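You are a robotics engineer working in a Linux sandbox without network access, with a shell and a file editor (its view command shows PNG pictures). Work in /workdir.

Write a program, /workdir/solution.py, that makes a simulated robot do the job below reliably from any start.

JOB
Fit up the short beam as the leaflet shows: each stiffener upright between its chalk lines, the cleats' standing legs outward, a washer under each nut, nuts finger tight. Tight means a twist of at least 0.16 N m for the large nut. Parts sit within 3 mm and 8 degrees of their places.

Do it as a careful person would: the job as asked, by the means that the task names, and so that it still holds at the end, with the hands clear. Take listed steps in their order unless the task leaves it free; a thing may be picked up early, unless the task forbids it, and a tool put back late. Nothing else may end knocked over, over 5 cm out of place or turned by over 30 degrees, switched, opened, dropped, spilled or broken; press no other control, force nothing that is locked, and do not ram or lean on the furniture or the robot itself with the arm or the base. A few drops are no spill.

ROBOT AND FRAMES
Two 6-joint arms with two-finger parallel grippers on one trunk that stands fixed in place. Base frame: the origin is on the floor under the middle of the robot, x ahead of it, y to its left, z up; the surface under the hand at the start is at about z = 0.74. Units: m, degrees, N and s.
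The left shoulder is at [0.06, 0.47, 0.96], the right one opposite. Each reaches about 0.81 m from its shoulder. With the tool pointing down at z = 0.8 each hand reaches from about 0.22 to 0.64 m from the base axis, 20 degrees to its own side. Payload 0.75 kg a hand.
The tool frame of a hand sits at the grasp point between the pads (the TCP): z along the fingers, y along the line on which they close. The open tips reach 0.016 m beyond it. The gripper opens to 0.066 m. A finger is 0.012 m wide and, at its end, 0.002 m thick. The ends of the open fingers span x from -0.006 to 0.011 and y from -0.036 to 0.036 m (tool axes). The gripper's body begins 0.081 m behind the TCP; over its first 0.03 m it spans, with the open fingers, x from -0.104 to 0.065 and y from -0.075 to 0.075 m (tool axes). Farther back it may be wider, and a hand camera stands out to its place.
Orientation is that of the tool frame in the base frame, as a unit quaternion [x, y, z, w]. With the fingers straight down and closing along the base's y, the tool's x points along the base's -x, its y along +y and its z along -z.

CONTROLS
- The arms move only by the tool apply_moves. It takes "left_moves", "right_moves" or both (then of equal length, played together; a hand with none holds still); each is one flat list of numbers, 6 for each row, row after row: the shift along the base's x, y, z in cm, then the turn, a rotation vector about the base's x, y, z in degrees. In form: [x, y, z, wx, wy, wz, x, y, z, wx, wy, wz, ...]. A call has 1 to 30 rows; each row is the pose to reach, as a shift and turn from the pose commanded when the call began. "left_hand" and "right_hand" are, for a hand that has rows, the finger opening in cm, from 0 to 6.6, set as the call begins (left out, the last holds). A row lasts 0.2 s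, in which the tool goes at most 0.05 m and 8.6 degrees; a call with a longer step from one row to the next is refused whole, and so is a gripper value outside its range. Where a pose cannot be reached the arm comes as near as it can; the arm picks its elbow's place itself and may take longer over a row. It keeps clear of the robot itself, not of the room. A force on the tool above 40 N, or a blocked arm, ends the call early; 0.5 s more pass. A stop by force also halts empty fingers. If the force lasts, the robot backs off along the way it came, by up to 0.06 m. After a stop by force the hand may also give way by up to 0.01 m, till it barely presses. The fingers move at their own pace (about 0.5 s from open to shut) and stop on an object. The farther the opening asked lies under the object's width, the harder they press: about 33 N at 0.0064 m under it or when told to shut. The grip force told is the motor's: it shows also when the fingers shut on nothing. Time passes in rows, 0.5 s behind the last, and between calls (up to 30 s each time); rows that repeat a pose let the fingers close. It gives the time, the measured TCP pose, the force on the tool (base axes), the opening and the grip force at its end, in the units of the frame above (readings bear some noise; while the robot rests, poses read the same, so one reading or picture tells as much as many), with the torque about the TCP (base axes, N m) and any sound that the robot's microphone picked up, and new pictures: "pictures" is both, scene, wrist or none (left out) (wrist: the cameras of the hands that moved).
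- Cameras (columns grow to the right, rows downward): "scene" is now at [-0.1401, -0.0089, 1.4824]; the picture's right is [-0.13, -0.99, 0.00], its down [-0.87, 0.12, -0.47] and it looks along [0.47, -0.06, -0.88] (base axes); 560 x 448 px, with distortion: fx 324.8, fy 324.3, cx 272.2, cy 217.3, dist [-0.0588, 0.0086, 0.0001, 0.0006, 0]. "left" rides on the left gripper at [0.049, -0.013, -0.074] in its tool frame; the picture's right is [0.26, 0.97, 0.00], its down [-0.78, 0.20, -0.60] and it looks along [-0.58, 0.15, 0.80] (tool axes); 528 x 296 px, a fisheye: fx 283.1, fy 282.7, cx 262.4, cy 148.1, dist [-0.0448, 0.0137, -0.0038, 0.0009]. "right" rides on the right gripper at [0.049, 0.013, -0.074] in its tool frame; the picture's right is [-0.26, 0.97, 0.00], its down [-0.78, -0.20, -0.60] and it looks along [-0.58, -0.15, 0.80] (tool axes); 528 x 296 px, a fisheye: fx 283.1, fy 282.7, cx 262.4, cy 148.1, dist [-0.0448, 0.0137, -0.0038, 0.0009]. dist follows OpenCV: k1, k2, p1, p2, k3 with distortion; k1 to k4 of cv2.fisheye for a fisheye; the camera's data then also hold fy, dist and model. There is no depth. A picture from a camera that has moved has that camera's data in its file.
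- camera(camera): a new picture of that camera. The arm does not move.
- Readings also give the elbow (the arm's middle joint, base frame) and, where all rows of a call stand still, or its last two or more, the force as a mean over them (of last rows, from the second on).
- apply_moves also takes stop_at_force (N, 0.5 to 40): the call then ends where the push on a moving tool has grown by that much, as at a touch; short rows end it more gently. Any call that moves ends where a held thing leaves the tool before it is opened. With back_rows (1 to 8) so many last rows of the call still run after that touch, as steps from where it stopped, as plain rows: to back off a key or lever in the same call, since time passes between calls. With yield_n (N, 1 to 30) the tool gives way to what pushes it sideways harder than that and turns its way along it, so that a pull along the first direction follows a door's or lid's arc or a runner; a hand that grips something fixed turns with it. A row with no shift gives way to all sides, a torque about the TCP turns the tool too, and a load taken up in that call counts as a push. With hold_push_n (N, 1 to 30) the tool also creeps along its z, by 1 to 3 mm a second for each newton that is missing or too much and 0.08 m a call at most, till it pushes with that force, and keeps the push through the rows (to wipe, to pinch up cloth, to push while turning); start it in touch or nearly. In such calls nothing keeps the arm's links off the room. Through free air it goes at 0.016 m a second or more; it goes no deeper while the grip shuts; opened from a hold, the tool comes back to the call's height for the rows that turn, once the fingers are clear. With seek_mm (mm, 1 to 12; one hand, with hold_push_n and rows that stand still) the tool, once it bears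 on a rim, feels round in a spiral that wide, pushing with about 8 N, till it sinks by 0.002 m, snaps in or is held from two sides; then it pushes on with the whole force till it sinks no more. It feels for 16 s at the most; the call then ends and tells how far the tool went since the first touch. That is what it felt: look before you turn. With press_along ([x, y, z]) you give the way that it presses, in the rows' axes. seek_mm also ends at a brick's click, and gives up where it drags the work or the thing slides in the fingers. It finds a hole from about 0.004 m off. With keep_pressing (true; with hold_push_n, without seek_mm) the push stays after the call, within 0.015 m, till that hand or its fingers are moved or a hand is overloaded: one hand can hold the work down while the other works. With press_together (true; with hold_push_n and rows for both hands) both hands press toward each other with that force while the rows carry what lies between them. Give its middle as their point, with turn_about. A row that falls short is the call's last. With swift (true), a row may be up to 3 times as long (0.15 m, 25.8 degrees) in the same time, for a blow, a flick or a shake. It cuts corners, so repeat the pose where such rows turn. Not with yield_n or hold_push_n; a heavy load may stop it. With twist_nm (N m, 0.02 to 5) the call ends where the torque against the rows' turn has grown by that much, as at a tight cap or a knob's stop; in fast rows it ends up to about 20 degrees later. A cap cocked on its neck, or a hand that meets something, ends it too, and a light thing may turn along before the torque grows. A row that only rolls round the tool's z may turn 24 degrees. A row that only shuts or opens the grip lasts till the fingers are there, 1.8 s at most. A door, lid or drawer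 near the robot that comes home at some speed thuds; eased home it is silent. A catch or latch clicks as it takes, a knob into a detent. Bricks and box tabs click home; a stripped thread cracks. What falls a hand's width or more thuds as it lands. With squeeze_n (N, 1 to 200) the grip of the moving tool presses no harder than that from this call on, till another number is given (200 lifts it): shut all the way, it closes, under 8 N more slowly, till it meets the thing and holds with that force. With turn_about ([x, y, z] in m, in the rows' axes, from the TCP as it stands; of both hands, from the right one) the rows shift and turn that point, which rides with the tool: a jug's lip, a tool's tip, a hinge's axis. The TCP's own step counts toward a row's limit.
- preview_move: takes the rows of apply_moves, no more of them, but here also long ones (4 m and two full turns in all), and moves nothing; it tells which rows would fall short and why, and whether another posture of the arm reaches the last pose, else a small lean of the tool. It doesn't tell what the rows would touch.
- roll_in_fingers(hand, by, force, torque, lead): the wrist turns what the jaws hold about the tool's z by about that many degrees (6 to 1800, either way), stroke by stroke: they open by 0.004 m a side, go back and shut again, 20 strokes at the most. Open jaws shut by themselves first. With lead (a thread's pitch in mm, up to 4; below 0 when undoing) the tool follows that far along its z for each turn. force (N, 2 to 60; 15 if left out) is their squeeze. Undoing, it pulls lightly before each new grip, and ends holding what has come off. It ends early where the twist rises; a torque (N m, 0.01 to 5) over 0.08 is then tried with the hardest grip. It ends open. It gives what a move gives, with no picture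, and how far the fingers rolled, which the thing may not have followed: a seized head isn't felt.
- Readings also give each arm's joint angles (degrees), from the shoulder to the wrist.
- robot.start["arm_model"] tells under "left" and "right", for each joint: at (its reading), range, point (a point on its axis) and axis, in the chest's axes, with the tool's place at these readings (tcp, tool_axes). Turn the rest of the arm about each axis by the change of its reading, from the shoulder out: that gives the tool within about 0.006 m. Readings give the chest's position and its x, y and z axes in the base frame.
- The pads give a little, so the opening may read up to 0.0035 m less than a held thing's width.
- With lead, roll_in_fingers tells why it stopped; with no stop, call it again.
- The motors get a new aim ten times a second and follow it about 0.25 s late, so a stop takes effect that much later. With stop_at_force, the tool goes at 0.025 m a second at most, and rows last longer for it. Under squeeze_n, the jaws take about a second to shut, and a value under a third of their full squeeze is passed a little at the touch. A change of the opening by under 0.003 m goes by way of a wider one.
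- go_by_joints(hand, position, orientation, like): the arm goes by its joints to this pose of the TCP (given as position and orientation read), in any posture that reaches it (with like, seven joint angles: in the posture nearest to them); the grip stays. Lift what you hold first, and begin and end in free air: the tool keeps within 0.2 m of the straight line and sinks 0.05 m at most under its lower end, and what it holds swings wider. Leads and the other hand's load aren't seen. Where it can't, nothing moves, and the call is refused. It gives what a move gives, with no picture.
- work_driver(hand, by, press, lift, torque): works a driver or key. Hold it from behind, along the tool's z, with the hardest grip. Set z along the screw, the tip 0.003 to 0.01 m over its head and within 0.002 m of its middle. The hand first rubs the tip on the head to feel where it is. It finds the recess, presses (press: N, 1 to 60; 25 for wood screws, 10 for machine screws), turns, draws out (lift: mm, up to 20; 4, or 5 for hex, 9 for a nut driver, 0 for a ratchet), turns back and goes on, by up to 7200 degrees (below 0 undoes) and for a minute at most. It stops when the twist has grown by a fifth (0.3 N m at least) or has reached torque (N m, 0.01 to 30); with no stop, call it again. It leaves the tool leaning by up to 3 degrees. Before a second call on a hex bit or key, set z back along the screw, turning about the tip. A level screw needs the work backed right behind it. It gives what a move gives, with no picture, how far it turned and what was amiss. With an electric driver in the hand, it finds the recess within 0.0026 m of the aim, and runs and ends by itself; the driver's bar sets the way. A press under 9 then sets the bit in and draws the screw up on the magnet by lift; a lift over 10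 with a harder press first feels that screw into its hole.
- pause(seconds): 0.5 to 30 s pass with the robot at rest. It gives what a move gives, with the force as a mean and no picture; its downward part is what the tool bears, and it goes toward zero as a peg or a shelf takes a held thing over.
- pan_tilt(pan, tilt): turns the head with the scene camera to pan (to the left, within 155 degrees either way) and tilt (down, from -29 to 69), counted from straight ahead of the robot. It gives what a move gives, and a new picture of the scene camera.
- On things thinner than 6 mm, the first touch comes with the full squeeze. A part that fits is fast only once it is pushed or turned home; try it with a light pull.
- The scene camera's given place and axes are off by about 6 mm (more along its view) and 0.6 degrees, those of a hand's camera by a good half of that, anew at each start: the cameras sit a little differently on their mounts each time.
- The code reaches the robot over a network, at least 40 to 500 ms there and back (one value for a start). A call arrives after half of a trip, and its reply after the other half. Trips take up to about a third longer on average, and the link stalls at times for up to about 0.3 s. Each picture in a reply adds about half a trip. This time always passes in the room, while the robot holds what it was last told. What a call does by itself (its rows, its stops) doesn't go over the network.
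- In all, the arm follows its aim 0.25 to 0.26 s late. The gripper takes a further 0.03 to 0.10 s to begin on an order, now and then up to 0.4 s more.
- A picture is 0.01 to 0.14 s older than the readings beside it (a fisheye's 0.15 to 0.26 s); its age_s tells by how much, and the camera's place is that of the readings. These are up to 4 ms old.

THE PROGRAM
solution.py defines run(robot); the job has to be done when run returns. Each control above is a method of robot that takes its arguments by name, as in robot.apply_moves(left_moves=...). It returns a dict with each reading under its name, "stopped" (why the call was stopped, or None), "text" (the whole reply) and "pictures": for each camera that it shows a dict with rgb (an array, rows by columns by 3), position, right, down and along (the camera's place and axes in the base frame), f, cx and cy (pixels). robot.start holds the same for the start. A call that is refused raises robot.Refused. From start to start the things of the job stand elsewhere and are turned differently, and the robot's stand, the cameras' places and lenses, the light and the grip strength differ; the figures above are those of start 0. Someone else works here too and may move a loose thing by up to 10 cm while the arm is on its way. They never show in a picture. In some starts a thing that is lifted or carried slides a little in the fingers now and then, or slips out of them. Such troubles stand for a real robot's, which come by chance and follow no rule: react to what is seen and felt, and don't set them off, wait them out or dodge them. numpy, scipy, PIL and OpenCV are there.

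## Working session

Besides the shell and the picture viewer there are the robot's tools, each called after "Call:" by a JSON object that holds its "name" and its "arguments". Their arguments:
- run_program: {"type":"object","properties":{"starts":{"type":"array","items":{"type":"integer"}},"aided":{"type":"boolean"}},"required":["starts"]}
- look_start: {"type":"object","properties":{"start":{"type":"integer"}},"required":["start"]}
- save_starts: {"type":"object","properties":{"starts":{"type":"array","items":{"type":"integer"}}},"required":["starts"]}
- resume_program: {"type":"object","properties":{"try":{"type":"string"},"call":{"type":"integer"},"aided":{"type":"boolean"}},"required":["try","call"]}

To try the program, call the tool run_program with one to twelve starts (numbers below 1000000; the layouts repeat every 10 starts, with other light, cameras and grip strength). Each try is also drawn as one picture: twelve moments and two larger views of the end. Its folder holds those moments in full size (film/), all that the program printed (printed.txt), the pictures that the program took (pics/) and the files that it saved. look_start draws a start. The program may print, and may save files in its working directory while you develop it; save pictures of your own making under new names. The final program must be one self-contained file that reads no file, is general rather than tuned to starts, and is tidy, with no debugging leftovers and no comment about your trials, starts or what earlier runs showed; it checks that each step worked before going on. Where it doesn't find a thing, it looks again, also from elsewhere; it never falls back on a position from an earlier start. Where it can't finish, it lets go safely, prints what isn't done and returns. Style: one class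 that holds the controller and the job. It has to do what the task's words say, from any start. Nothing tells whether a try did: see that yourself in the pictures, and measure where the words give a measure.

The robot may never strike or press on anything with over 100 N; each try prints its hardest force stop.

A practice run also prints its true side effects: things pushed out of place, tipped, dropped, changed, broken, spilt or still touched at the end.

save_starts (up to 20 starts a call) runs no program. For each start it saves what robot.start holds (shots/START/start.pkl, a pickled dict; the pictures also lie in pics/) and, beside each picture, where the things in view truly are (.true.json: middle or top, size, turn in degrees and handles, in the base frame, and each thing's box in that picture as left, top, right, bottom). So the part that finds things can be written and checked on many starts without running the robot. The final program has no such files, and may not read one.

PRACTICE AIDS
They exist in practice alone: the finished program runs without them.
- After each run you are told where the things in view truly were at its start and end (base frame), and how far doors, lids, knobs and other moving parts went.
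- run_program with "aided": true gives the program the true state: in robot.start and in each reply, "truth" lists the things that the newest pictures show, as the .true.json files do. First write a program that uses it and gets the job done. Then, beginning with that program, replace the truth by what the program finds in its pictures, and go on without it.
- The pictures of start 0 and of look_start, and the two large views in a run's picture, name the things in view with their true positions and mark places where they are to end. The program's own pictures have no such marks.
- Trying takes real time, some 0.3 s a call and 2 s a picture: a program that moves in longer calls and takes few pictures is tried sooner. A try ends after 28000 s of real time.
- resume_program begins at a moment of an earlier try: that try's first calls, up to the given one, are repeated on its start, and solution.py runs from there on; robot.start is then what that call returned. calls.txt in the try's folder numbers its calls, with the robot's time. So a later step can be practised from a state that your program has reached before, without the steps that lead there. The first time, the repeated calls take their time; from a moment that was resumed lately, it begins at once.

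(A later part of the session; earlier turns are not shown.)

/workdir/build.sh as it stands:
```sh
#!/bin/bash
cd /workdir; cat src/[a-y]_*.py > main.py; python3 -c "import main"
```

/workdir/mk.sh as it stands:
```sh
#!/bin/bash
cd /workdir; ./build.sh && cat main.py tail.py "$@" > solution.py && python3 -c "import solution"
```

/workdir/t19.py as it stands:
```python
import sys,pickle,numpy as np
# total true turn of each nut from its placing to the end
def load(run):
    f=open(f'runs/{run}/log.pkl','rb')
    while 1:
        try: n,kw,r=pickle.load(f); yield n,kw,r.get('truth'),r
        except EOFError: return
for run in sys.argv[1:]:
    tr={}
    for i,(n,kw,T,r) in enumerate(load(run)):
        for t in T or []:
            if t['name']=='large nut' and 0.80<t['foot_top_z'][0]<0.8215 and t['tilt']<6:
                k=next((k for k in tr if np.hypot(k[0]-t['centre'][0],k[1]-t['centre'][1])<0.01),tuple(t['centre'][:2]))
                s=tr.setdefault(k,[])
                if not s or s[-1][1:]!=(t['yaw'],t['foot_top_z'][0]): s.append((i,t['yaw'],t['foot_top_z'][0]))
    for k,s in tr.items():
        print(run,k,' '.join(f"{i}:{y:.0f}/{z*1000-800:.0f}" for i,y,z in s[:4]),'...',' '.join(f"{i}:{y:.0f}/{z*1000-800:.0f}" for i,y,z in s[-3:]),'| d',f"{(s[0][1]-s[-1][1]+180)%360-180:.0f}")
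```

```bash
cd /workdir && ./mk.sh x4.py && cat x4.py && cat tail.py | head -120 && cat sl.sh
```

```text
class Full(Dev):
    def stand_up(s,part):
        LOG(s.tag(),'STANDUP',part.kind,rest_of(part.kind,part.pose),s.rel(part.pose),s.true(part.kind,part.pose)); return super().stand_up(part)
def run(robot):
    s=Full(robot)
    try: s.do_job()
    except SystemExit: pass
    except Exception: LOG(traceback.format_exc()); raise
    finally: LOG(s.tag(),'END',{k:s.undone(k) for k in STEPS},f"cpu {time.process_time():.0f}")


# ======== development tail
import pickle, time, traceback, os, sys
np.set_printoptions(precision=1,suppress=True,linewidth=250)
NAMES={'stiffener plate':'stiffener','end cleat':'cleat','thick washer':'washer','large nut':'nut'}
class Rec:
    def __init__(s,robot):
        s._r=robot; s.start=robot.start; s.Refused=robot.Refused; s._f=open('log.pkl','wb'); s.n=0; s.truth=[]; s._put('start',{},robot.start)
    def _put(s,name,kw,r):
        r=dict(r); s.truth=r.get('truth') or s.truth; s.time=r.get('time_s',getattr(s,'time',0))
        r['pictures']={k:{**{a:b for a,b in p.items() if a!='rgb'},'png':cv2.imencode('.png',p['rgb'][:,:,::-1])[1].tobytes()} for k,p in r.get('pictures',{}).items()}
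        pickle.dump((name,kw,r),s._f); s._f.flush()
    def __getattr__(s,name):
        def f(**kw):
            r=getattr(s._r,name)(**kw); s.n+=1; s._put(name,kw,r)
            snd=[l for l in r['text'].split('\n') if 'sound' in l or 'heard' in l]
            if r.get('stopped') or snd: LOG(f"   !{s.n}",(r.get('stopped') or '')[:110],*snd)
            return r
        return f
_lf=[]
def LOG(*a):
    if not _lf: _lf.append(open('dev.txt','w'))
    print(*a,file=_lf[0],flush=True)
def show(pic,items,name=None,s=1.5):
    im=cv2.resize(np.clip(pic.rgb[:,:,::-1]*(0.75+0.25*pic.free[...,None]),0,255).astype(np.uint8),None,fx=s,fy=s,interpolation=cv2.INTER_CUBIC).copy()
    for k,(thing,pose,*b) in enumerate(items):
        e=seen_edges(pic,thing,pose,b[0] if b else ())
        if len(e):
            for p in pixels_of(pic,carry(pose,e[:,:3])): cv2.circle(im,tuple(np.rint(((p+0.5)*s-0.5)*16).astype(int).tolist()),12,[(0,255,0),(255,0,255),(0,255,255),(255,255,0)][k%4],-1,cv2.LINE_AA,4)
    if name: cv2.imwrite(name,im)
    return im
class Dev(BeamFitter):
    def __init__(s,robot): super().__init__(Rec(robot)); os.makedirs('ov',exist_ok=True); s.lastfit=None
    def tag(s): return f"{s.robot.n}/{s.robot.time:.0f}s"
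    def rel(s,pose): p=inverse(s.beam)@pose; return f"{p[:3,3]*1000} y{yaw_of(p)/DEG:.0f}"+f" L{lean_of(p)/DEG:.0f}"*bool(lean_of(p)>0.1)
    def true(s,kind,pose):
        t=[t for t in s.robot.truth if NAMES.get(t['name'])==kind.split()[-1]]
        if not t: return ''
        t=min(t,key=lambda t:np.linalg.norm(t['centre'][:2]-pose[:2,3])); return f"true {t['centre'][:2]} z{t['foot_top_z'][0]} y{t['yaw']:.0f} t{t['tilt']}"
    def state(s):
        with open('states.pkl','ab') as f: pickle.dump((s.robot.n,{k:v for k,v in vars(s).items() if k not in('robot','reply','lastfit','faults','bf','prepare')}),f)
    def keep(s,pic,what,items,**more):
        show(pic,items,f"ov/{s.robot.n:04d}_{what}.jpg")
        with open('looks.pkl','ab') as f: pickle.dump(dict(n=s.robot.n,what=what,pose=pic.pose,free=np.packbits(pic.free),beam=s.beam,things=s.things,**more),f)
    def convincing(s,pic,kind,fit): s.lastfit=fit; return super().convincing(pic,kind,fit)
    def convincing_stray(s,pic,kind,fit):
        r=super().convincing_stray(pic,kind,fit)
        if r or not s.lastfit: s.lastfit=fit
        return r
    def fs(s,f): return f"s{f.share:.2f} q{f.quality:.2f} n{f.size:.0f}" if f else 'nofit'
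    def sight_beam(s,hand,pic): s.bf=super().sight_beam(hand,pic); return s.bf
    def learn_arm(s,h): r=super().learn_arm(h); LOG(s.tag(),'arm',h,r,s.beam[:3,3]*1000,s.arms[h].offsets/DEG,s.arms[h].mount[:3,3]*1000,s.arms[h].base*1000); return r
    def survey(s): super().survey(); LOG(s.tag(),'survey',' '.join(f"{t.kind[:2]}{np.rint(t.pose[:2,3]*1000).astype(int)}" for t in s.things if t.seat is None))
    def notice(s,pic,kind):
        n=len(s.things); super().notice(pic,kind); s.keep(pic,'notice_'+kind,[(SHAPES[t.kind],t.pose) for t in s.all_of(kind)])
        if pic.fisheye: LOG(s.tag(),'notice',kind,[(t.kind,s.rel(t.pose)) for t in s.things[n:]])
    def scout(s,kind):
        s.scouts=getattr(s,'scouts',0)
        super().scout(kind)
        if s.missing(kind):
            s.scouts+=1
            if s.scouts>=1: LOG('ABORT not found'); raise SystemExit
    def peer_at(s,*a,**k):
        if time.process_time()>1100: LOG('ABORT cpu'); raise SystemExit
        return super().peer_at(*a,**k)
    def advance(s,kind): s.state(); return super().advance(kind)
    def next_leg(s,kind):
        t=time.process_time(); r=super().next_leg(kind)
        if r: p,i,l=r; LOG(s.tag(),'PLAN',kind,s.rel(p.pose),'->',i,l.manner,l.take.grip.hand,f"c{l.cost:.1f} t{to_polar(l.take.grip.hand,l.take.tool)[4]/DEG:.0f} h{heading_of(l.take.tool)/DEG:.0f}>{heading_of(l.put)/DEG:.0f} {time.process_time()-t:.0f}s")
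        return r
    def look(s,h):
        a=s.arms[h]; b=a.hold; pic=super().look(h)
        if a.part:
            d=untwist(a.hold@inverse(b)); tool=s.tool(h)
            LOG(s.tag(),' held',(a.hold[:3,3]-b[:3,3])*1000,d[3:]/DEG,'same' if a.hold is b else '','beam',s.fs(s.bf),'at',s.rel(tool@a.hold),f"lean{lean_of(tool@a.hold)/DEG:.1f}",s.true(a.part.kind,tool))
            s.keep(pic,'held',[(SHAPES[a.part.kind],tool@a.hold),(SHAPES['beam'],s.beam,s.solids(fixed=False)+placed(SHAPES[a.part.kind],tool@a.hold))],hold=b,hand=h,kind=a.part.kind,tool=tool)
        return pic
    def sight_part(s,pic,part,*a):
        b=part.pose; s.lastfit=None; r=super().sight_part(pic,part,*a)
        LOG(s.tag(),' see',r,s.fs(s.lastfit),s.rel(part.pose),'moved',(part.pose-b)[:3,3]*1000,'beam',s.fs(s.bf),s.true(part.kind,part.pose))
        s.keep(pic,'see',[(SHAPES[part.kind],s.lastfit.pose if s.lastfit else part.pose,s.solids(part))],guess=b,kind=part.kind); return r
    def grasp(s,part,grip):
        h=grip.hand
        try: super().grasp(part,grip)
        finally: LOG(s.tag(),' grasp w',s.reply[h+'_grip_width'],s.reply[h+'_finger_force'],'off',s.arms[h].part and untwist(s.arms[h].hold@grip.pose)[[0,2,4]]*(1000,1000,57))
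    def move(s,h,goal,*a,**k):
        r=super().move(h,goal,*a,**k)
        if k.get('free')==False: LOG(s.tag(),'  contact move err',gap(goal,s.tool(h))[:3]*1000,'F',s.reply[h+'_force'],s.arms[h].part and s.rel(s.tool(h)@s.arms[h].hold))
        return r
    def is_seated(s,pic,part,seat,*a,**k):
        r=super().is_seated(pic,part,seat,*a,**k); LOG(s.tag(),' seated',r,s.rel(part.pose),f"lean{lean_of(part.pose)/DEG:.1f}",'beam',s.fs(s.bf),s.true(part.kind,part.pose))
        s.keep(pic,'seated',[(SHAPES[part.kind],part.pose,s.solids(part)),(SHAPES['beam'],s.beam,s.solids(fixed=False))],kind=part.kind); return r
    def confirm(s,part):
        t=time.process_time(); b=s.rel(part.pose); super().confirm(part)
        LOG(s.tag(),' CONFIRM',part.kind,b,'->',part.confirmed,s.rel(part.pose),s.true(part.kind,part.pose),f"{time.process_time()-t:.0f}s")
    def identify(s,pics,part):
        r=super().identify(pics,part)
        for i,p in enumerate(pics): s.keep(p,f'id{i}',[(SHAPES[part.kind],part.pose,s.solids(part))],kind=part.kind)
        return r
    def way_to_shove(s,part,grips):
        w=super().way_to_shove(part,grips); LOG(s.tag(),'SHOVE',part.kind,s.rel(part.pose),w and (w.shift*1000,w.grip.hand,to_polar(w.grip.hand,w.tool)[4]/DEG)); return w
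    def hand_over(s,giver,m): LOG(s.tag(),'HANDOVER',giver); return super().hand_over(giver,m)
    def put_aside(s,h): LOG(s.tag(),'PUTASIDE',h); return super().put_aside(h)
    def upgrade(s):
        for t in s.things: vars(t).setdefault('stray',False); vars(t).setdefault('confirmed',False); vars(t).setdefault('allowance',0.0)
        vars(s).setdefault('refuted',[])
        for a in s.arms.values(): vars(a).setdefault('grip',None); vars(a).setdefault('base',np.zeros(3))
        if len(s.errors)==30:
            s.errors=np.r_[s.errors[:18],0,0,0,s.errors[18:],0,0,0]; s.sightings=[(h,q,a,b) for h,q,t,a,b in s.sightings]; s.calibrate()
    def best_strokes(s,nut):
        t=time.process_time(); w=super().best_strokes(nut); LOG(s.tag(),' strokes',w and f"{w.grip.hand} t{to_polar(w.grip.hand,w.grip.pose)[4]/DEG:.0f} {(np.array([w.low,*w.turns,w.high])+heading_of(w.grip.pose))/DEG} op{w.opening} {time.process_time()-t:.0f}s"); return w
    def sight_nut(s,pic,nut,*a):
        b=nut.pose; r=super().sight_nut(pic,nut,*a); LOG(s.tag(),f"  nut {r} z{(nut.pose-s.seat_of(nut))[2,3]*1000:.1f} d{(nut.pose-b)[:3,3]*1000} {wrap(yaw_of(nut.pose)-yaw_of(b),60*DEG)/DEG:.0f}",s.true('nut',nut.pose).split(']')[-1],'|',' '.join(getattr(s,'sk',[]))); s.sk=[]
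        s.keep(pic,'nut',[(SHAPES['nut'],nut.pose,s.solids(nut))],guess=b); return r
    def stroke(s,nut,way,start,end,step,press=0.0):
        h=way.grip.hand; y=s.true('nut',nut.pose).split()[-2:-1]; r=super().stroke(nut,way,start,end,step,press); y2=s.true('nut',nut.pose).split()[-2:-1]
        d=f"{(float(y[0][1:])-float(y2[0][1:])+20)%360-20:.0f}" if y and y2 else ''
        s.sk=getattr(s,'sk',[])+[f"{(start-end)/DEG:.0f}>{d}:{s.twist_felt(h)*100:.0f}"+'!'*r[0]+f"w{s.reply[h+'_grip_width']*1000:.0f}"]; return r
    def tighten(s,*a): s.sk=getattr(s,'sk',[])+['T']; return super().tighten(*a)
#!/bin/bash
# short log: sl.sh run [grep pattern]
sed 's/beam s[0-9.]* q[0-9.]* n[0-9]*//; s/contact move err/cm/; s/  */ /g' runs/$1/dev.txt | cut -c1-190 | grep -E "${2:-.}"
```

Call:
{"name": "run_program", "arguments": {"starts": [80,81,82,83,84,85,86,87,88,89], "aided": true}}

```text
start 80: the program ran to its end; ended at 1314 s after 519 calls; force stops 0; side effects: none; picture: runs/033_start80/film.png
truly, at the start (base frame, m): stiffener plate middle [0.3, 0.295, 0.762], turned -90.0 degrees; end cleat middle [0.418, 0.22, 0.765], turned -128.0 degrees; stiffener plate middle [0.3, -0.395, 0.762], turned -90.0 degrees; end cleat middle [0.492, -0.298, 0.765], turned 25.0 degrees; thick washer middle [0.27, 0.136, 0.758], turned -90.0 degrees; thick washer middle [0.27, 0.082, 0.758], turned -90.0 degrees; thick washer middle [0.27, 0.028, 0.758], turned -90.0 degrees; thick washer middle [0.27, -0.026, 0.758], turned -90.0 degrees; large nut middle [0.35, -0.04, 0.746], turned -119.0 degrees; large nut middle [0.26, -0.122, 0.746], turned -15.0 degrees; large nut middle [0.374, -0.26, 0.746], turned 1.0 degrees; large nut middle [0.236, -0.258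, 0.746], turned 17.0 degrees; beam leaflet middle [0.674, 0.011, 0.873], turned -76.0 degrees
truly, at the end (base frame, m): stiffener plate middle [0.445, -0.006, 0.814], turned 0.0 degrees; end cleat middle [0.445, 0.113, 0.82], turned 90.0 degrees; stiffener plate middle [0.445, -0.095, 0.814], turned -180.0 degrees; end cleat middle [0.445, -0.212, 0.82], turned -90.0 degrees; thick washer middle [0.416, 0.1, 0.803], turned -23.0 degrees; thick washer middle [0.473, 0.099, 0.803], turned -22.0 degrees; large nut middle [0.473, 0.1, 0.812], turned 6.0 degrees; large nut middle [0.417, 0.1, 0.812], turned 178.0 degrees; large nut middle [0.473, -0.2, 0.812], turned 147.0 degrees; large nut middle [0.417, -0.2, 0.812], turned -149.0 degrees
The beam is fitted up.

start 81: the program ran to its end; ended at 1279 s after 515 calls; force stops 0; side effects: none; picture: runs/033_start81/film.png
truly, at the start (base frame, m): stiffener plate middle [0.35, 0.345, 0.762], turned -90.0 degrees; end cleat middle [0.452, 0.301, 0.765], turned 29.0 degrees; stiffener plate middle [0.35, -0.345, 0.762], turned -90.0 degrees; end cleat middle [0.535, -0.289, 0.765], turned 69.0 degrees; thick washer middle [0.32, 0.186, 0.758], turned -90.0 degrees; thick washer middle [0.32, 0.132, 0.758], turned -90.0 degrees; thick washer middle [0.32, 0.078, 0.758], turned -90.0 degrees; thick washer middle [0.32, 0.024, 0.758], turned -90.0 degrees; large nut middle [0.364, -0.045, 0.746], turned 138.0 degrees; large nut middle [0.437, -0.223, 0.746], turned 18.0 degrees; large nut middle [0.379, -0.2, 0.746], turned 13.0 degrees; large nut middle [0.433, -0.307, 0.746], turned 30.0 degrees
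truly, at the end (base frame, m): stiffener plate middle [0.495, 0.045, 0.814], turned 0.0 degrees; end cleat middle [0.496, 0.163, 0.82], turned 90.0 degrees; stiffener plate middle [0.495, -0.045, 0.814], turned -180.0 degrees; end cleat middle [0.496, -0.162, 0.82], turned -90.0 degrees; thick washer middle [0.466, 0.15, 0.803], turned -69.0 degrees; thick washer middle [0.523, 0.15, 0.803], turned -22.0 degrees; large nut middle [0.523, 0.15, 0.812], turned -152.0 degrees; large nut middle [0.523, -0.15, 0.812], turned 28.0 degrees; large nut middle [0.467, 0.15, 0.812], turned -110.0 degrees; large nut middle [0.467, -0.15, 0.812], turned -152.0 degrees
The beam is fitted up.

start 82: the program ran to its end; ended at 1078 s after 495 calls; force stops 0; side effects: none; picture: runs/033_start82/film.png
truly, at the start (base frame, m): stiffener plate middle [0.35, 0.345, 0.762], turned -90.0 degrees; end cleat middle [0.498, 0.371, 0.765], turned -33.0 degrees; stiffener plate middle [0.35, -0.345, 0.762], turned -90.0 degrees; end cleat middle [0.535, -0.323, 0.765], turned 140.0 degrees; thick washer middle [0.32, 0.186, 0.758], turned -90.0 degrees; thick washer middle [0.32, 0.132, 0.758], turned -90.0 degrees; thick washer middle [0.32, 0.078, 0.758], turned -90.0 degrees; thick washer middle [0.32, 0.024, 0.758], turned -90.0 degrees; large nut middle [0.368, -0.045, 0.746], turned 85.0 degrees; large nut middle [0.292, -0.077, 0.746], turned 35.0 degrees; large nut middle [0.388, -0.178, 0.746], turned 31.0 degrees; large nut middle [0.315, -0.186, 0.746], turned 89.0 degrees
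truly, at the end (base frame, m): stiffener plate middle [0.495, 0.045, 0.814], turned 0.0 degrees; end cleat middle [0.494, 0.163, 0.82], turned 89.0 degrees; stiffener plate middle [0.496, -0.045, 0.814], turned -179.0 degrees; end cleat middle [0.496, -0.162, 0.82], turned -90.0 degrees; thick washer middle [0.467, 0.15, 0.803], turned -67.0 degrees; thick washer middle [0.523, 0.149, 0.803], turned -22.0 degrees; large nut middle [0.523, 0.15, 0.812], turned 158.0 degrees; large nut middle [0.467, 0.15, 0.812], turned -174.0 degrees; large nut middle [0.523, -0.15, 0.812], turned -155.0 degrees; large nut middle [0.467, -0.15, 0.812], turned -148.0 degrees
The beam is fitted up.

start 83: the program ran to its end; ended at 1259 s after 511 calls; force stops 0; side effects: none; picture: runs/033_start83/film.png
truly, at the start (base frame, m): stiffener plate middle [0.3, 0.295, 0.762], turned -90.0 degrees; end cleat middle [0.449, 0.306, 0.765], turned -14.0 degrees; stiffener plate middle [0.3, -0.395, 0.762], turned -90.0 degrees; end cleat middle [0.408, -0.35, 0.765], turned -76.0 degrees; thick washer middle [0.27, 0.136, 0.758], turned -90.0 degrees; thick washer middle [0.27, 0.082, 0.758], turned -90.0 degrees; thick washer middle [0.27, 0.028, 0.758], turned -90.0 degrees; thick washer middle [0.27, -0.026, 0.758], turned -90.0 degrees; large nut middle [0.308, -0.089, 0.746], turned -19.0 degrees; large nut middle [0.267, -0.15, 0.746], turned -5.0 degrees; large nut middle [0.352, -0.259, 0.746], turned 3.0 degrees; large nut middle [0.266, -0.24, 0.746], turned 26.0 degrees; beam leaflet middle [0.665, -0.001, 0.873], turned -89.0 degrees
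truly, at the end (base frame, m): stiffener plate middle [0.445, -0.005, 0.814], turned 0.0 degrees; end cleat middle [0.446, 0.113, 0.82], turned 90.0 degrees; stiffener plate middle [0.445, -0.094, 0.814], turned 0.0 degrees; end cleat middle [0.445, -0.214, 0.82], turned -90.0 degrees; thick washer middle [0.416, 0.1, 0.803], turned -20.0 degrees; thick washer middle [0.473, 0.1, 0.803], turned -21.0 degrees; large nut middle [0.473, 0.1, 0.812], turned 90.0 degrees; large nut middle [0.417, 0.1, 0.812], turned 163.0 degrees; large nut middle [0.473, -0.2, 0.812], turned 144.0 degrees; large nut middle [0.417, -0.2, 0.812], turned -152.0 degrees
The beam is fitted up.

start 84: the program ran to its end; ended at 1952 s after 805 calls; force stops 1, the hardest at 40 N; side effects: none; picture: runs/033_start84/film.png
truly, at the start (base frame, m): stiffener plate middle [0.4, 0.345, 0.762], turned -90.0 degrees; end cleat middle [0.637, 0.306, 0.765], turned -43.0 degrees; stiffener plate middle [0.4, -0.345, 0.762], turned -90.0 degrees; end cleat middle [0.605, -0.297, 0.765], turned 125.0 degrees; thick washer middle [0.37, 0.186, 0.758], turned -90.0 degrees; thick washer middle [0.37, 0.132, 0.758], turned -90.0 degrees; thick washer middle [0.37, 0.078, 0.758], turned -90.0 degrees; thick washer middle [0.37, 0.024, 0.758], turned -90.0 degrees; large nut middle [0.447, 0.019, 0.746], turned -14.0 degrees; large nut middle [0.359, -0.055, 0.746], turned 44.0 degrees; large nut middle [0.437, -0.167, 0.746], turned 52.0 degrees; large nut middle [0.47, -0.298, 0.746], turned 29.0 degrees
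truly, at the end (base frame, m): stiffener plate middle [0.545, 0.046, 0.814], turned 0.0 degrees; end cleat middle [0.545, 0.162, 0.82], turned 89.0 degrees; stiffener plate middle [0.545, -0.045, 0.814], turned -180.0 degrees; end cleat middle [0.545, -0.162, 0.82], turned -90.0 degrees; thick washer middle [0.574, 0.15, 0.803], turned -35.0 degrees; thick washer middle [0.516, 0.15, 0.803], turned -61.0 degrees; large nut middle [0.517, -0.15, 0.812], turned 93.0 degrees; large nut middle [0.573, 0.15, 0.812], turned 110.0 degrees; large nut middle [0.517, 0.15, 0.812], turned -45.0 degrees; large nut middle [0.573, -0.15, 0.812], turned 108.0 degrees
Trouble: the left arm's move ended early: stopped in row 11 (left hand): the held thing left the tool; the commanded pose is now the measured one
Trouble: the hand did not get to the nut
The beam is fitted up.

start 85: the program ran to its end; ended at 1108 s after 506 calls; force stops 0; side effects: none; picture: runs/033_start85/film.png
truly, at the start (base frame, m): stiffener plate middle [0.3, 0.295, 0.762], turned -90.0 degrees; end cleat middle [0.568, 0.253, 0.765], turned -166.0 degrees; stiffener plate middle [0.3, -0.395, 0.762], turned -90.0 degrees; end cleat middle [0.415, -0.321, 0.765], turned 19.0 degrees; thick washer middle [0.27, 0.136, 0.758], turned -90.0 degrees; thick washer middle [0.27, 0.082, 0.758], turned -90.0 degrees; thick washer middle [0.27, 0.028, 0.758], turned -90.0 degrees; thick washer middle [0.27, -0.026, 0.758], turned -90.0 degrees; large nut middle [0.324, -0.02, 0.746], turned 15.0 degrees; large nut middle [0.345, -0.222, 0.746], turned 42.0 degrees; large nut middle [0.219, -0.161, 0.746], turned 24.0 degrees; large nut middle [0.224, -0.222, 0.746], turned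 33.0 degrees
truly, at the end (base frame, m): stiffener plate middle [0.445, -0.005, 0.814], turned 0.0 degrees; end cleat middle [0.446, 0.113, 0.82], turned 91.0 degrees; stiffener plate middle [0.445, -0.095, 0.814], turned -180.0 degrees; end cleat middle [0.446, -0.212, 0.82], turned -90.0 degrees; thick washer middle [0.474, 0.1, 0.803], turned -36.0 degrees; thick washer middle [0.417, 0.1, 0.803], turned -21.0 degrees; large nut middle [0.417, 0.1, 0.812], turned 121.0 degrees; large nut middle [0.473, -0.2, 0.812], turned -157.0 degrees; large nut middle [0.473, 0.1, 0.812], turned -92.0 degrees; large nut middle [0.417, -0.2, 0.812], turned 27.0 degrees
Trouble: the right arm's move ended early: stopped in row 10 (right hand): the held thing left the tool; the commanded pose is now the measured one
The beam is fitted up.

start 86: the program ran to its end; ended at 2689 s after 1070 calls; force stops 0; side effects: none; picture: runs/033_start86/film.png
truly, at the start (base frame, m): stiffener plate middle [0.45, 0.245, 0.762], turned -90.0 degrees; end cleat middle [0.667, 0.215, 0.765], turned -101.0 degrees; stiffener plate middle [0.45, -0.445, 0.762], turned -90.0 degrees; end cleat middle [0.601, -0.422, 0.765], turned -73.0 degrees; thick washer middle [0.42, 0.086, 0.758], turned -90.0 degrees; thick washer middle [0.42, 0.032, 0.758], turned -90.0 degrees; thick washer middle [0.42, -0.022, 0.758], turned -90.0 degrees; thick washer middle [0.42, -0.076, 0.758], turned -90.0 degrees; large nut middle [0.381, -0.146, 0.746], turned -72.0 degrees; large nut middle [0.37, -0.203, 0.746], turned 27.0 degrees; large nut middle [0.436, -0.243, 0.746], turned 1.0 degrees; large nut middle [0.504, -0.333, 0.746], turned 15.0 degrees
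truly, at the end (base frame, m): stiffener plate middle [0.596, -0.055, 0.814], turned 180.0 degrees; end cleat middle [0.596, 0.063, 0.82], turned 89.0 degrees; stiffener plate middle [0.595, -0.146, 0.814], turned -180.0 degrees; end cleat middle [0.594, -0.262, 0.82], turned -90.0 degrees; thick washer middle [0.567, 0.051, 0.803], turned -98.0 degrees; thick washer middle [0.623, 0.049, 0.803], turned -76.0 degrees; large nut middle [0.623, 0.05, 0.812], turned -47.0 degrees; large nut middle [0.567, 0.05, 0.812], turned -47.0 degrees; large nut middle [0.567, -0.25, 0.812], turned 133.0 degrees; large nut middle [0.623, -0.25, 0.812], turned 36.0 degrees
Trouble: the fingers missed a nut
Trouble: the fingers missed a nut
Trouble: the right arm's move ended early: stopped in row 9 (right hand): the held thing left the tool; the commanded pose is now the measured one
The beam is fitted up.

start 87: the program ran to its end; ended at 2334 s after 974 calls; force stops 0; side effects: none; picture: runs/033_start87/film.png
truly, at the start (base frame, m): stiffener plate middle [0.45, 0.295, 0.762], turned -90.0 degrees; end cleat middle [0.706, 0.299, 0.765], turned 25.0 degrees; stiffener plate middle [0.45, -0.395, 0.762], turned -90.0 degrees; end cleat middle [0.699, -0.393, 0.765], turned 112.0 degrees; thick washer middle [0.42, 0.136, 0.758], turned -90.0 degrees; thick washer middle [0.42, 0.082, 0.758], turned -90.0 degrees; thick washer middle [0.42, 0.028, 0.758], turned -90.0 degrees; thick washer middle [0.42, -0.026, 0.758], turned -90.0 degrees; large nut middle [0.474, -0.004, 0.746], turned 156.0 degrees; large nut middle [0.377, -0.107, 0.746], turned 18.0 degrees; large nut middle [0.503, -0.078, 0.747], turned 44.0 degrees; large nut middle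 [0.539, -0.298, 0.746], turned 44.0 degrees
truly, at the end (base frame, m): stiffener plate middle [0.595, -0.005, 0.814], turned 180.0 degrees; end cleat middle [0.594, 0.112, 0.82], turned 90.0 degrees; stiffener plate middle [0.595, -0.096, 0.814], turned 180.0 degrees; end cleat middle [0.595, -0.213, 0.82], turned -90.0 degrees; thick washer middle [0.623, 0.1, 0.803], turned 35.0 degrees; thick washer middle [0.566, 0.1, 0.803], turned -61.0 degrees; thick washer middle [0.566, -0.2, 0.803], turned -157.0 degrees; large nut middle [0.567, 0.1, 0.812], turned -152.0 degrees; large nut middle [0.567, -0.2, 0.812], turned 137.0 degrees; large nut middle [0.623, 0.1, 0.812], turned 72.0 degrees; large nut middle [0.623, -0.2, 0.812], turned 34.0 degrees
Trouble: the hand did not get to the nut
The beam is fitted up.

start 88: the program ran to its end; ended at 1786 s after 834 calls; force stops 0; side effects: none; picture: runs/033_start88/film.png
truly, at the start (base frame, m): stiffener plate middle [0.45, 0.345, 0.762], turned -90.0 degrees; end cleat middle [0.62, 0.324, 0.765], turned -178.0 degrees; stiffener plate middle [0.45, -0.345, 0.762], turned -90.0 degrees; end cleat middle [0.602, -0.367, 0.765], turned -100.0 degrees; thick washer middle [0.42, 0.186, 0.758], turned -90.0 degrees; thick washer middle [0.42, 0.132, 0.758], turned -90.0 degrees; thick washer middle [0.42, 0.078, 0.758], turned -90.0 degrees; thick washer middle [0.42, 0.024, 0.758], turned -90.0 degrees; large nut middle [0.461, -0.12, 0.746], turned 8.0 degrees; large nut middle [0.498, -0.01, 0.746], turned 49.0 degrees; large nut middle [0.469, -0.2, 0.746], turned 37.0 degrees; large nut middle [0.499, -0.276, 0.746], turned 164.0 degrees
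truly, at the end (base frame, m): stiffener plate middle [0.596, 0.046, 0.814], turned 0.0 degrees; end cleat middle [0.594, 0.164, 0.82], turned 90.0 degrees; stiffener plate middle [0.595, -0.045, 0.814], turned -180.0 degrees; end cleat middle [0.594, -0.163, 0.82], turned -89.0 degrees; thick washer middle [0.623, 0.151, 0.803], turned 160.0 degrees; thick washer middle [0.566, 0.15, 0.803], turned -42.0 degrees; large nut middle [0.567, 0.15, 0.812], turned 59.0 degrees; large nut middle [0.623, 0.15, 0.812], turned 36.0 degrees; large nut middle [0.567, -0.15, 0.812], turned 125.0 degrees; large nut middle [0.623, -0.15, 0.812], turned 139.0 degrees
Trouble: the washer is not on its seat
Trouble: the fingers missed the washer
Trouble: the fingers missed the washer
Trouble: the washer has slid too far in the fingers
Trouble: the hand did not get to the nut
The beam is fitted up.

start 89: the program ran to its end; ended at 1080 s after 510 calls; force stops 0; side effects: none; picture: runs/033_start89/film.png
truly, at the start (base frame, m): stiffener plate middle [0.35, 0.395, 0.762], turned -90.0 degrees; end cleat middle [0.627, 0.36, 0.765], turned 97.0 degrees; stiffener plate middle [0.35, -0.295, 0.762], turned -90.0 degrees; end cleat middle [0.459, -0.188, 0.765], turned 5.0 degrees; thick washer middle [0.32, 0.236, 0.758], turned -90.0 degrees; thick washer middle [0.32, 0.182, 0.758], turned -90.0 degrees; thick washer middle [0.32, 0.128, 0.758], turned -90.0 degrees; thick washer middle [0.32, 0.074, 0.758], turned -90.0 degrees; large nut middle [0.344, 0.014, 0.746], turned 169.0 degrees; large nut middle [0.381, 0.081, 0.746], turned 11.0 degrees; large nut middle [0.374, -0.167, 0.746], turned 6.0 degrees; large nut middle [0.27, -0.122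, 0.746], turned 82.0 degrees
truly, at the end (base frame, m): stiffener plate middle [0.496, 0.094, 0.814], turned 0.0 degrees; end cleat middle [0.495, 0.212, 0.82], turned 90.0 degrees; stiffener plate middle [0.494, 0.005, 0.814], turned 180.0 degrees; end cleat middle [0.494, -0.113, 0.82], turned -90.0 degrees; thick washer middle [0.467, 0.201, 0.803], turned -62.0 degrees; thick washer middle [0.523, 0.201, 0.803], turned -60.0 degrees; large nut middle [0.467, 0.2, 0.812], turned -46.0 degrees; large nut middle [0.523, 0.2, 0.812], turned 137.0 degrees; large nut middle [0.523, -0.1, 0.812], turned 148.0 degrees; large nut middle [0.467, -0.1, 0.812], turned -147.0 degrees
The beam is fitted up.
```

```bash
cd /workdir && OMP_NUM_THREADS=1 python t19.py runs/033_start8* 2>&1 | cut -c1-200; for s in 84 86 87 88; do echo == $s; ./sl.sh 033_start$s '!|Trouble|END' | grep -v "twist\|torque" | head -20; done
```

```text
Traceback (most recent call last):
  File "/workdir/t19.py", line 10, in <module>
    for i,(n,kw,T,r) in enumerate(load(run)):
                        ~~~~~~~~~^^^^^^^^^^^
  File "/workdir/t19.py", line 4, in load
    f=open(f'runs/{run}/log.pkl','rb')
FileNotFoundError: [Errno 2] No such file or directory: 'runs/runs/033_start80/log.pkl'
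== 84
 !176 stopped in row 11 (left hand): the held thing left the tool; the commanded pose is now the measured one
PRINT Trouble: the left arm's move ended early: stopped in row 11 (left hand): the held thing left the tool; the commanded pose is now the measured one
304/877s nut True z11.9 d[ 0.2 -0.1 0.4] 0 z0.817 y-121 t0 | 314>89:-10!w23
362/996s nut True z0.2 d[-0.1 0.1 0. ] 2 z0.805 y-43 t0 | T 8>4:-15!w23
369/1005s nut True z0.2 d[ 0. 0. -0.] 0 z0.805 y-45 t0 | T 8>3:-22!w23
PRINT Trouble: the hand did not get to the nut
 !557 stopped in row 4 (right hand): the force on the tool passed its limit at 40 N (the readings are from after the
717/1768s nut True z-0.1 d[ 0.1 -0. 0. ] 2 z0.805 y108 t0 | T 8>2:-16!w23
800/1930s nut True z-0.1 d[ 0.1 -0. 0.1] 1 z0.805 y93 t0 | T 8>3:-30!w23
805/1952s END {'stiffener': 0, 'cleat': 0, 'washer': 0, 'nut': 0} cpu 252
== 86
PRINT Trouble: the fingers missed a nut
PRINT Trouble: the fingers missed a nut
 !982 stopped in row 9 (right hand): the held thing left the tool; the commanded pose is now the measured one
PRINT Trouble: the right arm's move ended early: stopped in row 9 (right hand): the held thing left the tool; the commanded pose is now the measured one
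1066/2672s nut True z0.2 d[ 0. -0. 0.] 1 z0.805 y133 t0 | T 8>3:-16!w23
1070/2689s END {'stiffener': 0, 'cleat': 0, 'washer': 0, 'nut': 0} cpu 116
== 87
PRINT Trouble: the hand did not get to the nut
877/2137s nut True z0.5 d[0.1 0.1 0.7] 1 z0.805 y34 t0 | T 8>2:-4!w23
970/2318s nut True z0.4 d[ 0. -0. 0.1] 2 z0.805 y137 t0 | T 8>3:-6!w23
974/2334s END {'stiffener': 0, 'cleat': 0, 'washer': 0, 'nut': 0} cpu 102
== 88
PRINT Trouble: the washer is not on its seat
PRINT Trouble: the fingers missed the washer
PRINT Trouble: the fingers missed the washer
PRINT Trouble: the washer has slid too far in the fingers
PRINT Trouble: the hand did not get to the nut
505/1116s nut True z0.5 d[ 0. -0.1 0.1] 1 z0.805 y59 t0 | T 8>2:-13!w23
829/1762s nut True z0.1 d[-0. -0. -0.] 2 z0.805 y125 t0 | T 8>3:-11!w23
834/1786s END {'stiffener': 0, 'cleat': 0, 'washer': 0, 'nut': 0} cpu 89
```

```bash
cd /workdir && cat src/h_nuts.py src/i_job.py
```

```text
    # ------------------------------------------------------------ nuts

    def best_strokes(self, nut):
        """The grip that turns a seated nut furthest in a stroke. Where room is short it holds the nut higher, opens
        less and rolls at the ends, for the jaws turn a nut back that has not come half way to its next flat."""
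        point, solids, options = self.seat_of(nut)[:3, 3], self.solids(nut), []
        for opening, higher in ((0.036, 0), (0.032, 0), (0.033, 0.0015), (0.032, 0.003)):
            for grip in sorted(grips_for("nut"), key=lambda grip: grip.cost):
                if options and grip.cost / 4 + 0.25 > cheapest(options).cost:
                    break
                grip.pose = shifted(grip.pose, higher * UP)
                if not (turns := self.sweep(grip, point, opening, solids, 0.008, 0.002 - 0.001 * (opening < 0.035))):
                    continue
                way = SimpleNamespace(grip=grip, opening=opening, turns=turns, low=turns[0], high=turns[1])
                for _ in range(16):
                    free = [way.high - way.low < FAIR_STROKE and self.room(grip.hand, opening, tool, solids) > 0.0003
                            for tool in (on_nut(way, point, way.low - DEG), on_nut(way, point, way.high + DEG))]
                    way.low, way.high = way.low - free[0] * DEG, way.high + free[1] * DEG
                span = way.high - way.low + 0.01
                way.rolled = max(turns[0] - way.low, way.high - turns[1])
                way.step = (20 if span > 2 and grip.cost < 0.1 else 7.5) * DEG
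                way.cost = (1 / min(span, 4.2) + 20 * max(SHORT_STROKE - span, 0) + 4 * max(FAIR_STROKE - span, 0)
                            + 3 * way.rolled + grip.cost / 4 + 150 * higher)
                options.append(way)
            if options and cheapest(options).cost < 1.2:
                break
        return cheapest(options)

    def sight_nut(self, pic, nut, share=0.6):
        """Measures the nut's height and turn on its stud. Returns whether it is there."""
        seat = self.seat_of(nut)
        for doubt in (0.0012, 0.005):
            fits = [search(pic, SHAPES["nut"], level((*seat[:2, 3], nut.pose[2, 3]), yaw_of(nut.pose) + turn * DEG),
                           spread_of((0.0004, 0.0004, doubt), (0.7, 0.7, 5)), self.solids(nut), tries=2)
                    for turn in (0, 15, -15, 30)]
            fit = max(filter(None, fits), key=lambda fit: fit.value, default=None)
            if fit and fit.share > share and apart(fit.pose, seat) < 0.0015 and fit.pose[2, 3] > seat[2, 3] - 0.0015:
                nut.pose = level(fit.pose[:3, 3], yaw_of(fit.pose))
                return True
        return False

    def find_nut(self, hand, nut):
        """Like sight_nut, but with a second look from further back; a nut that has gone is a fault."""
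        if not self.sight_nut(self.look(hand), nut):
            here = self.tool(hand)
            self.move(hand, self.view_of(hand, here, 0.03), 0.012, look=True)
            if not self.sight_nut(self.look(hand), nut):
                self.lose(nut, nut.pose[:3, 3])
                raise RuntimeError("a nut is not on its stud")
            self.move(hand, here, 0.008)

    def twist_felt(self, hand):
        """The torque with which a nut holds against the hand, from the wrist's last joint."""
        along = read_pose(self.reply, hand)[:3, 2]
        return (np.dot(self.reply[hand + "_moment"], -along) - WRIST_FRICTION) / -along[2]

    def stroke(self, nut, way, start, end, step, press=0.0):
        """Turns the gripped nut clockwise, following its thread. Returns whether it met a hard stop."""
        hand, top = way.grip.hand, nut.pose[:3, 3] - press * UP
        poses = [on_nut(way, top - PITCH * (start - turn) / (2 * np.pi) * UP, turn)
                 for turn in np.linspace(start, end, int(np.ceil((start - end) / step)) + 1)[1:]]
        before = yaw_of(self.tool(hand) @ inverse(way.grip.pose))
        limit = {} if way.rolled else {"twist_nm": TIGHT + 0.1}
        stop = self.follow(hand, poses, free=False, swift=step > 8 * DEG, **limit)
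        turned = (before - yaw_of(self.tool(hand) @ inverse(way.grip.pose)) + 0.3) % (2 * np.pi) - 0.3
        nut.pose = screwed(nut.pose, turned)
        return bool(stop and "torque" in stop), start - turned if stop else end

    def tighten(self, nut, way, start, lag):
        """Turns the gripped nut in small steps till it holds hard; a rolled grip feels no twist and takes one step."""
        if way.rolled or lag > 20 * DEG:
            end = max(start - np.clip(36 * DEG - lag, 6 * DEG, 15 * DEG), way.low)
            return self.stroke(nut, way, start, end, 7.5 * DEG)
        hard, turn, felt = False, start, 0.0
        while turn > way.low + DEG and not hard:
            end = max(turn - np.clip((TIGHT + 0.05 - felt) / 0.033, 3, 8) * DEG, way.low)
            stopped, turn = self.stroke(nut, way, turn, end, 4 * DEG)
            felt = self.twist_felt(way.grip.hand)
            hard = stopped or felt > TIGHT
        return hard, turn

    def start_nut(self, hand, index, grip):
        """Turns the nut that was just set on a stud as far as the hand can, pressing, and lets it go."""
        arm, facts = self.arms[hand], KINDS["nut"]
        nut, now = arm.part, yaw_of(self.tool(hand) @ inverse(grip.pose))
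        nut.seat, nut.stray = index, False
        nut.pose = level(self.seat_of(nut)[:3, 3] + (facts.entry - facts.probe) * UP, now)
        low, high = self.sweep(grip, nut.pose[:3, 3], facts.release, self.solids(nut), 0.006) or (now, now)
        low, arm.part = now - (now - low + 0.2) % (2 * np.pi) + 0.2, None
        if low < now - DEG:
            way = SimpleNamespace(grip=grip, turns=(low, now), rolled=0)
            self.stroke(nut, way, now, max(low, now - 5.5), 7.5 * DEG, PRESS)
        self.relax(hand, facts.release)

    def turn_back(self, nut, way, now, snug, look=False):
        """Opens and turns to the next stroke's start: on the nut's flats if they leave room, else as far as it goes.
        Gives that turn, and how far the nut lags behind it."""
        flats = way.high + 2 * DEG - (way.high + 2 * DEG - yaw_of(nut.pose)) % (60 * DEG)
        start = flats if flats > way.low + (3 if snug else 50) * DEG else way.high
        if look or abs(start - now) > 4 * DEG or self.arms[way.grip.hand].opening < 0.01:
            turns = np.linspace(now, start, int(abs(start - now) / way.step) + 2)
            self.follow(way.grip.hand, [on_nut(way, nut.pose[:3, 3], turn) for turn in turns], way.opening, wait=2,
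                        look=look, swift=way.step > 8 * DEG)
        return start, (flats - start) % (60 * DEG)

    def close_on(self, nut, way, turn):
        """Grips a nut on its stud. A finger that has ridden onto it is lifted off and brought down anew."""
        hand, goal = way.grip.hand, on_nut(way, nut.pose[:3, 3], turn)
        for _ in range(3):
            self.settle(hand, goal, 0.0012, 2)
            if np.linalg.norm(gap(self.tool(hand), goal)[:3]) < 0.0035:
                if self.shut(way.grip):
                    return
                self.relax(hand, way.opening)
            self.move(hand, shifted(goal, 0.014 * UP), 0.008)
            self.settle(hand, shifted(goal, 0.012 * UP))
            self.move(hand, goal, 0.004)
        raise RuntimeError("the fingers missed a nut")

    def run_down(self, nut):
        """Runs a nut down its stud, stroke by stroke, till it holds against the hand without giving way."""
        facts, way = KINDS["nut"], self.best_strokes(nut)
        if not way:
            raise RuntimeError("no hand can turn a nut")
        hand, now, seen = way.grip.hand, way.turns[1], None
        self.use(hand)
        self.travel(hand, shifted(on_nut(way, nut.pose[:3, 3], now), 0.015 * UP), opening=way.opening)
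        lowest, unseen, idle, firm, snug, hard, effort = np.inf, np.inf, 0.0, 0, False, False, 0.0
        while idle < 4 * np.pi:
            if unseen > 2 or snug or hard:
                now, _ = self.turn_back(nut, way, now, snug, look=True)
                self.find_nut(hand, nut)
                height = nut.pose[2, 3] - self.seat_of(nut)[2, 3]
                if snug and -2 * DEG < wrap(seen - yaw_of(nut.pose), 60 * DEG) < 4 * DEG and height < 0.0015:
                    firm += 2 * hard or 10 * DEG < effort < 50 * DEG
                else:
                    firm = 0
                if firm > 1:
                    nut.tight = True
                    return self.move(hand, self.view_of(hand, self.tool(hand), 0.025), 0.012)
                if height < lowest - 0.0004:
                    lowest, idle = height, 0.0
                seen, unseen = yaw_of(nut.pose), 0.0
            height = nut.pose[2, 3] - self.seat_of(nut)[2, 3]
            snug = not unseen and height < 0.0008 + 0.0003 * (snug or hard) + 0.00005 * idle
            start, lag = self.turn_back(nut, way, now, snug)
            self.close_on(nut, way, start)
            nut.pose = screwed(nut.pose, wrap(lag, 60 * DEG))
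            press = PRESS * (height > facts.entry - facts.probe - 0.002)
            if snug:
                hard, now = self.tighten(nut, way, start, lag)
            else:
                end = max(way.low, start - max(height - 0.0003, 0.0001) / PITCH * 2 * np.pi)
                hard, now = self.stroke(nut, way, start, end, 7.5 * DEG if press else way.step, press)
            if hard or press or snug:
                self.relax(hand, way.opening)
            if not self.arms[hand].aim_known:
                self.jump(hand, on_nut(way, nut.pose[:3, 3], now))
            effort, low = lag + start - now, nut.pose[2, 3] - self.seat_of(nut)[2, 3] < 0.001
            unseen, idle = np.inf if low else unseen + effort, idle + max(start - now, 0.3)
        raise RuntimeError("a nut does not run down tight")

    # ------------------------------------------------------------ the job

    def open_seats(self, kind):
        taken = [part.seat for part in self.all_of(kind)]
        return [index for index in range(len(KINDS[kind].seats)) if index not in taken]

    def undone(self, kind):
        """How many seats of a kind still lack their part, or their nut's last turn."""
        return len(KINDS[kind].seats) - sum(part.seat is not None and (kind != "nut" or part.tight)
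                                            for part in self.all_of(kind))

    def work_left(self):
        """What is still to do, in parts; a nut on its stud counts by its height."""
        heights = [nut.pose[2, 3] - self.seat_of(nut)[2, 3] for nut in self.started_nuts()]
        return sum(map(self.undone, STEPS)) - sum(0.9 - height / 0.02 for height in heights)

    def started_nuts(self):
        return [nut for nut in self.all_of("nut") if nut.seat is not None and not nut.tight]

    def next_leg(self, kind):
        """Pairs loose parts with open seats by nearness, and gives the first pair that has a plan."""
        parts, indices = self.loose(kind), self.open_seats(kind)
        seats = [self.beam @ KINDS[kind].seats[index] for index in indices]
        distances = np.array([[apart(part.pose, seat) ** 2 for seat in seats] for part in parts])
        pairs = list(zip(*linear_sum_assignment(distances)))
        pairs.sort(key=lambda pair: (not parts[pair[0]].seen_close, pair[1]))
        pairs += [pair for pair in product(range(len(parts)), range(len(seats))) if pair not in pairs]
        for burden, (i, j) in product((1, 0.85, 0) if KINDS[kind].mass else (1,), pairs):
            if leg := self.plan(parts[i], seats[j], burden):
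                return parts[i], indices[j], leg
        return None

    def advance(self, kind):
        """Takes one part one leg further."""
        if kind == "nut" and self.started_nuts():
            return self.run_down(self.started_nuts()[0])
        if not self.loose(kind) or self.missing(kind) and not self.searched:
            self.scout(kind)
            if not self.missing(kind):
                return None
        if not self.loose(kind):
            raise RuntimeError(f"a {kind} was not found")
        if fallen := [part for part in self.loose(kind) if self.fallen(part)]:
            return self.stand_up(fallen[0])
        if not (choice := self.next_leg(kind)):
            part = self.loose(kind)[-1]
            return self.shove(part, grips_for(kind, True)) if part.seen_close else self.confirm(part)
        part, index, leg = choice
        if leg.manner != "seat":
            return self.take_along(part, leg)
        grip, seat, put = leg.take.grip, KINDS[kind].seats[index], inverse(self.beam) @ leg.put
        if not self.reach_for(part, leg.take):
            return None
        self.grasp(part, grip)
        self.insert(grip.hand, seat, self.beam @ level((0, part.allowance, 0)) @ put, grip)
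        if kind == "nut":
            return self.start_nut(grip.hand, index, grip)
        if not self.is_seated(self.let_go(grip.hand, KINDS[kind].release), part, seat):
            if part.stray:
                self.confirm(part)
            elif kind == "stiffener":
                miss = (inverse(self.beam) @ part.pose - seat)[1, 3]
                part.allowance = np.clip(part.allowance - 0.7 * miss, -0.005, 0.005) * (abs(miss) < 0.006)
            raise RuntimeError(f"the {kind} is not on its seat")
        part.seat = index
        if kind == "washer":
            part.pose = self.beam @ seat

    def recover(self):
        """Leaves the hands empty and open after a fault."""
        for hand, arm in self.arms.items():
            if arm.part and not self.gripping(hand):
                self.lose(arm.part, (self.tool(hand) @ arm.hold)[:3, 3])
                arm.part = None
            if arm.part:
                self.put_aside(hand)
            elif arm.opening < 0.01:
                self.relax(hand, min(self.reply[hand + "_grip_width"] + 0.012, 0.066))

    def inspect(self):
        """Looks once more at the stiffeners, which nothing holds in their places."""
        for part in self.all_of("stiffener"):
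            seat, middle = KINDS["stiffener"].seats[part.seat], middle_of("stiffener", part.pose)
            pics = (self.peer_at(middle, distance, shun) for distance, shun in ((0.11, None), (0.13, part.pose)))
            if not any(self.is_seated(pic, part, seat, 0.0027) for pic in pics if pic):
                part.seat = None
                if part.stray:
                    self.confirm(part)
                raise RuntimeError("a stiffener has left its place")
        self.inspected = True

    def prepare(self):
        for hand in SIDE:
            self.jump(hand, PARKED[hand])
        self.find_workplace()
        self.survey()
        for hand in SIDE:
            if not self.learn_arm(hand):
                raise RuntimeError(f"the {hand} camera did not find the beam")
            self.park(hand)

    def fit_up(self):
        """Works through the leaflet's steps; gives up after several faults or many moves without headway."""
        least, patience = np.inf, 0
        while not self.inspected:
            if self.work_left() < least - 0.03:
                least, patience = self.work_left(), 24
            if (patience := patience - 1) < 0:
                return
            try:
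                self.recover()
                kind = next(filter(self.undone, STEPS), None)
                self.advance(kind) if kind else self.inspect()
            except self.faults as fault:
                print("Trouble:", fault)
                patience -= 3

    def withdraw(self):
        self.recover()
        for hand in SIDE:
            self.park(hand)

    def do_job(self):
        for steps in ((self.prepare, self.fit_up), (self.withdraw,)):
            try:
                for step in steps:
                    step()
            except self.faults as fault:
                print("Stopped:", fault)
        left = [f"{count} x {kind}" for kind in STEPS if (count := self.undone(kind))]
        print("Not done: " + ", ".join(left) if left else "The beam is fitted up.")


def run(robot):
    BeamFitter(robot).do_job()
```

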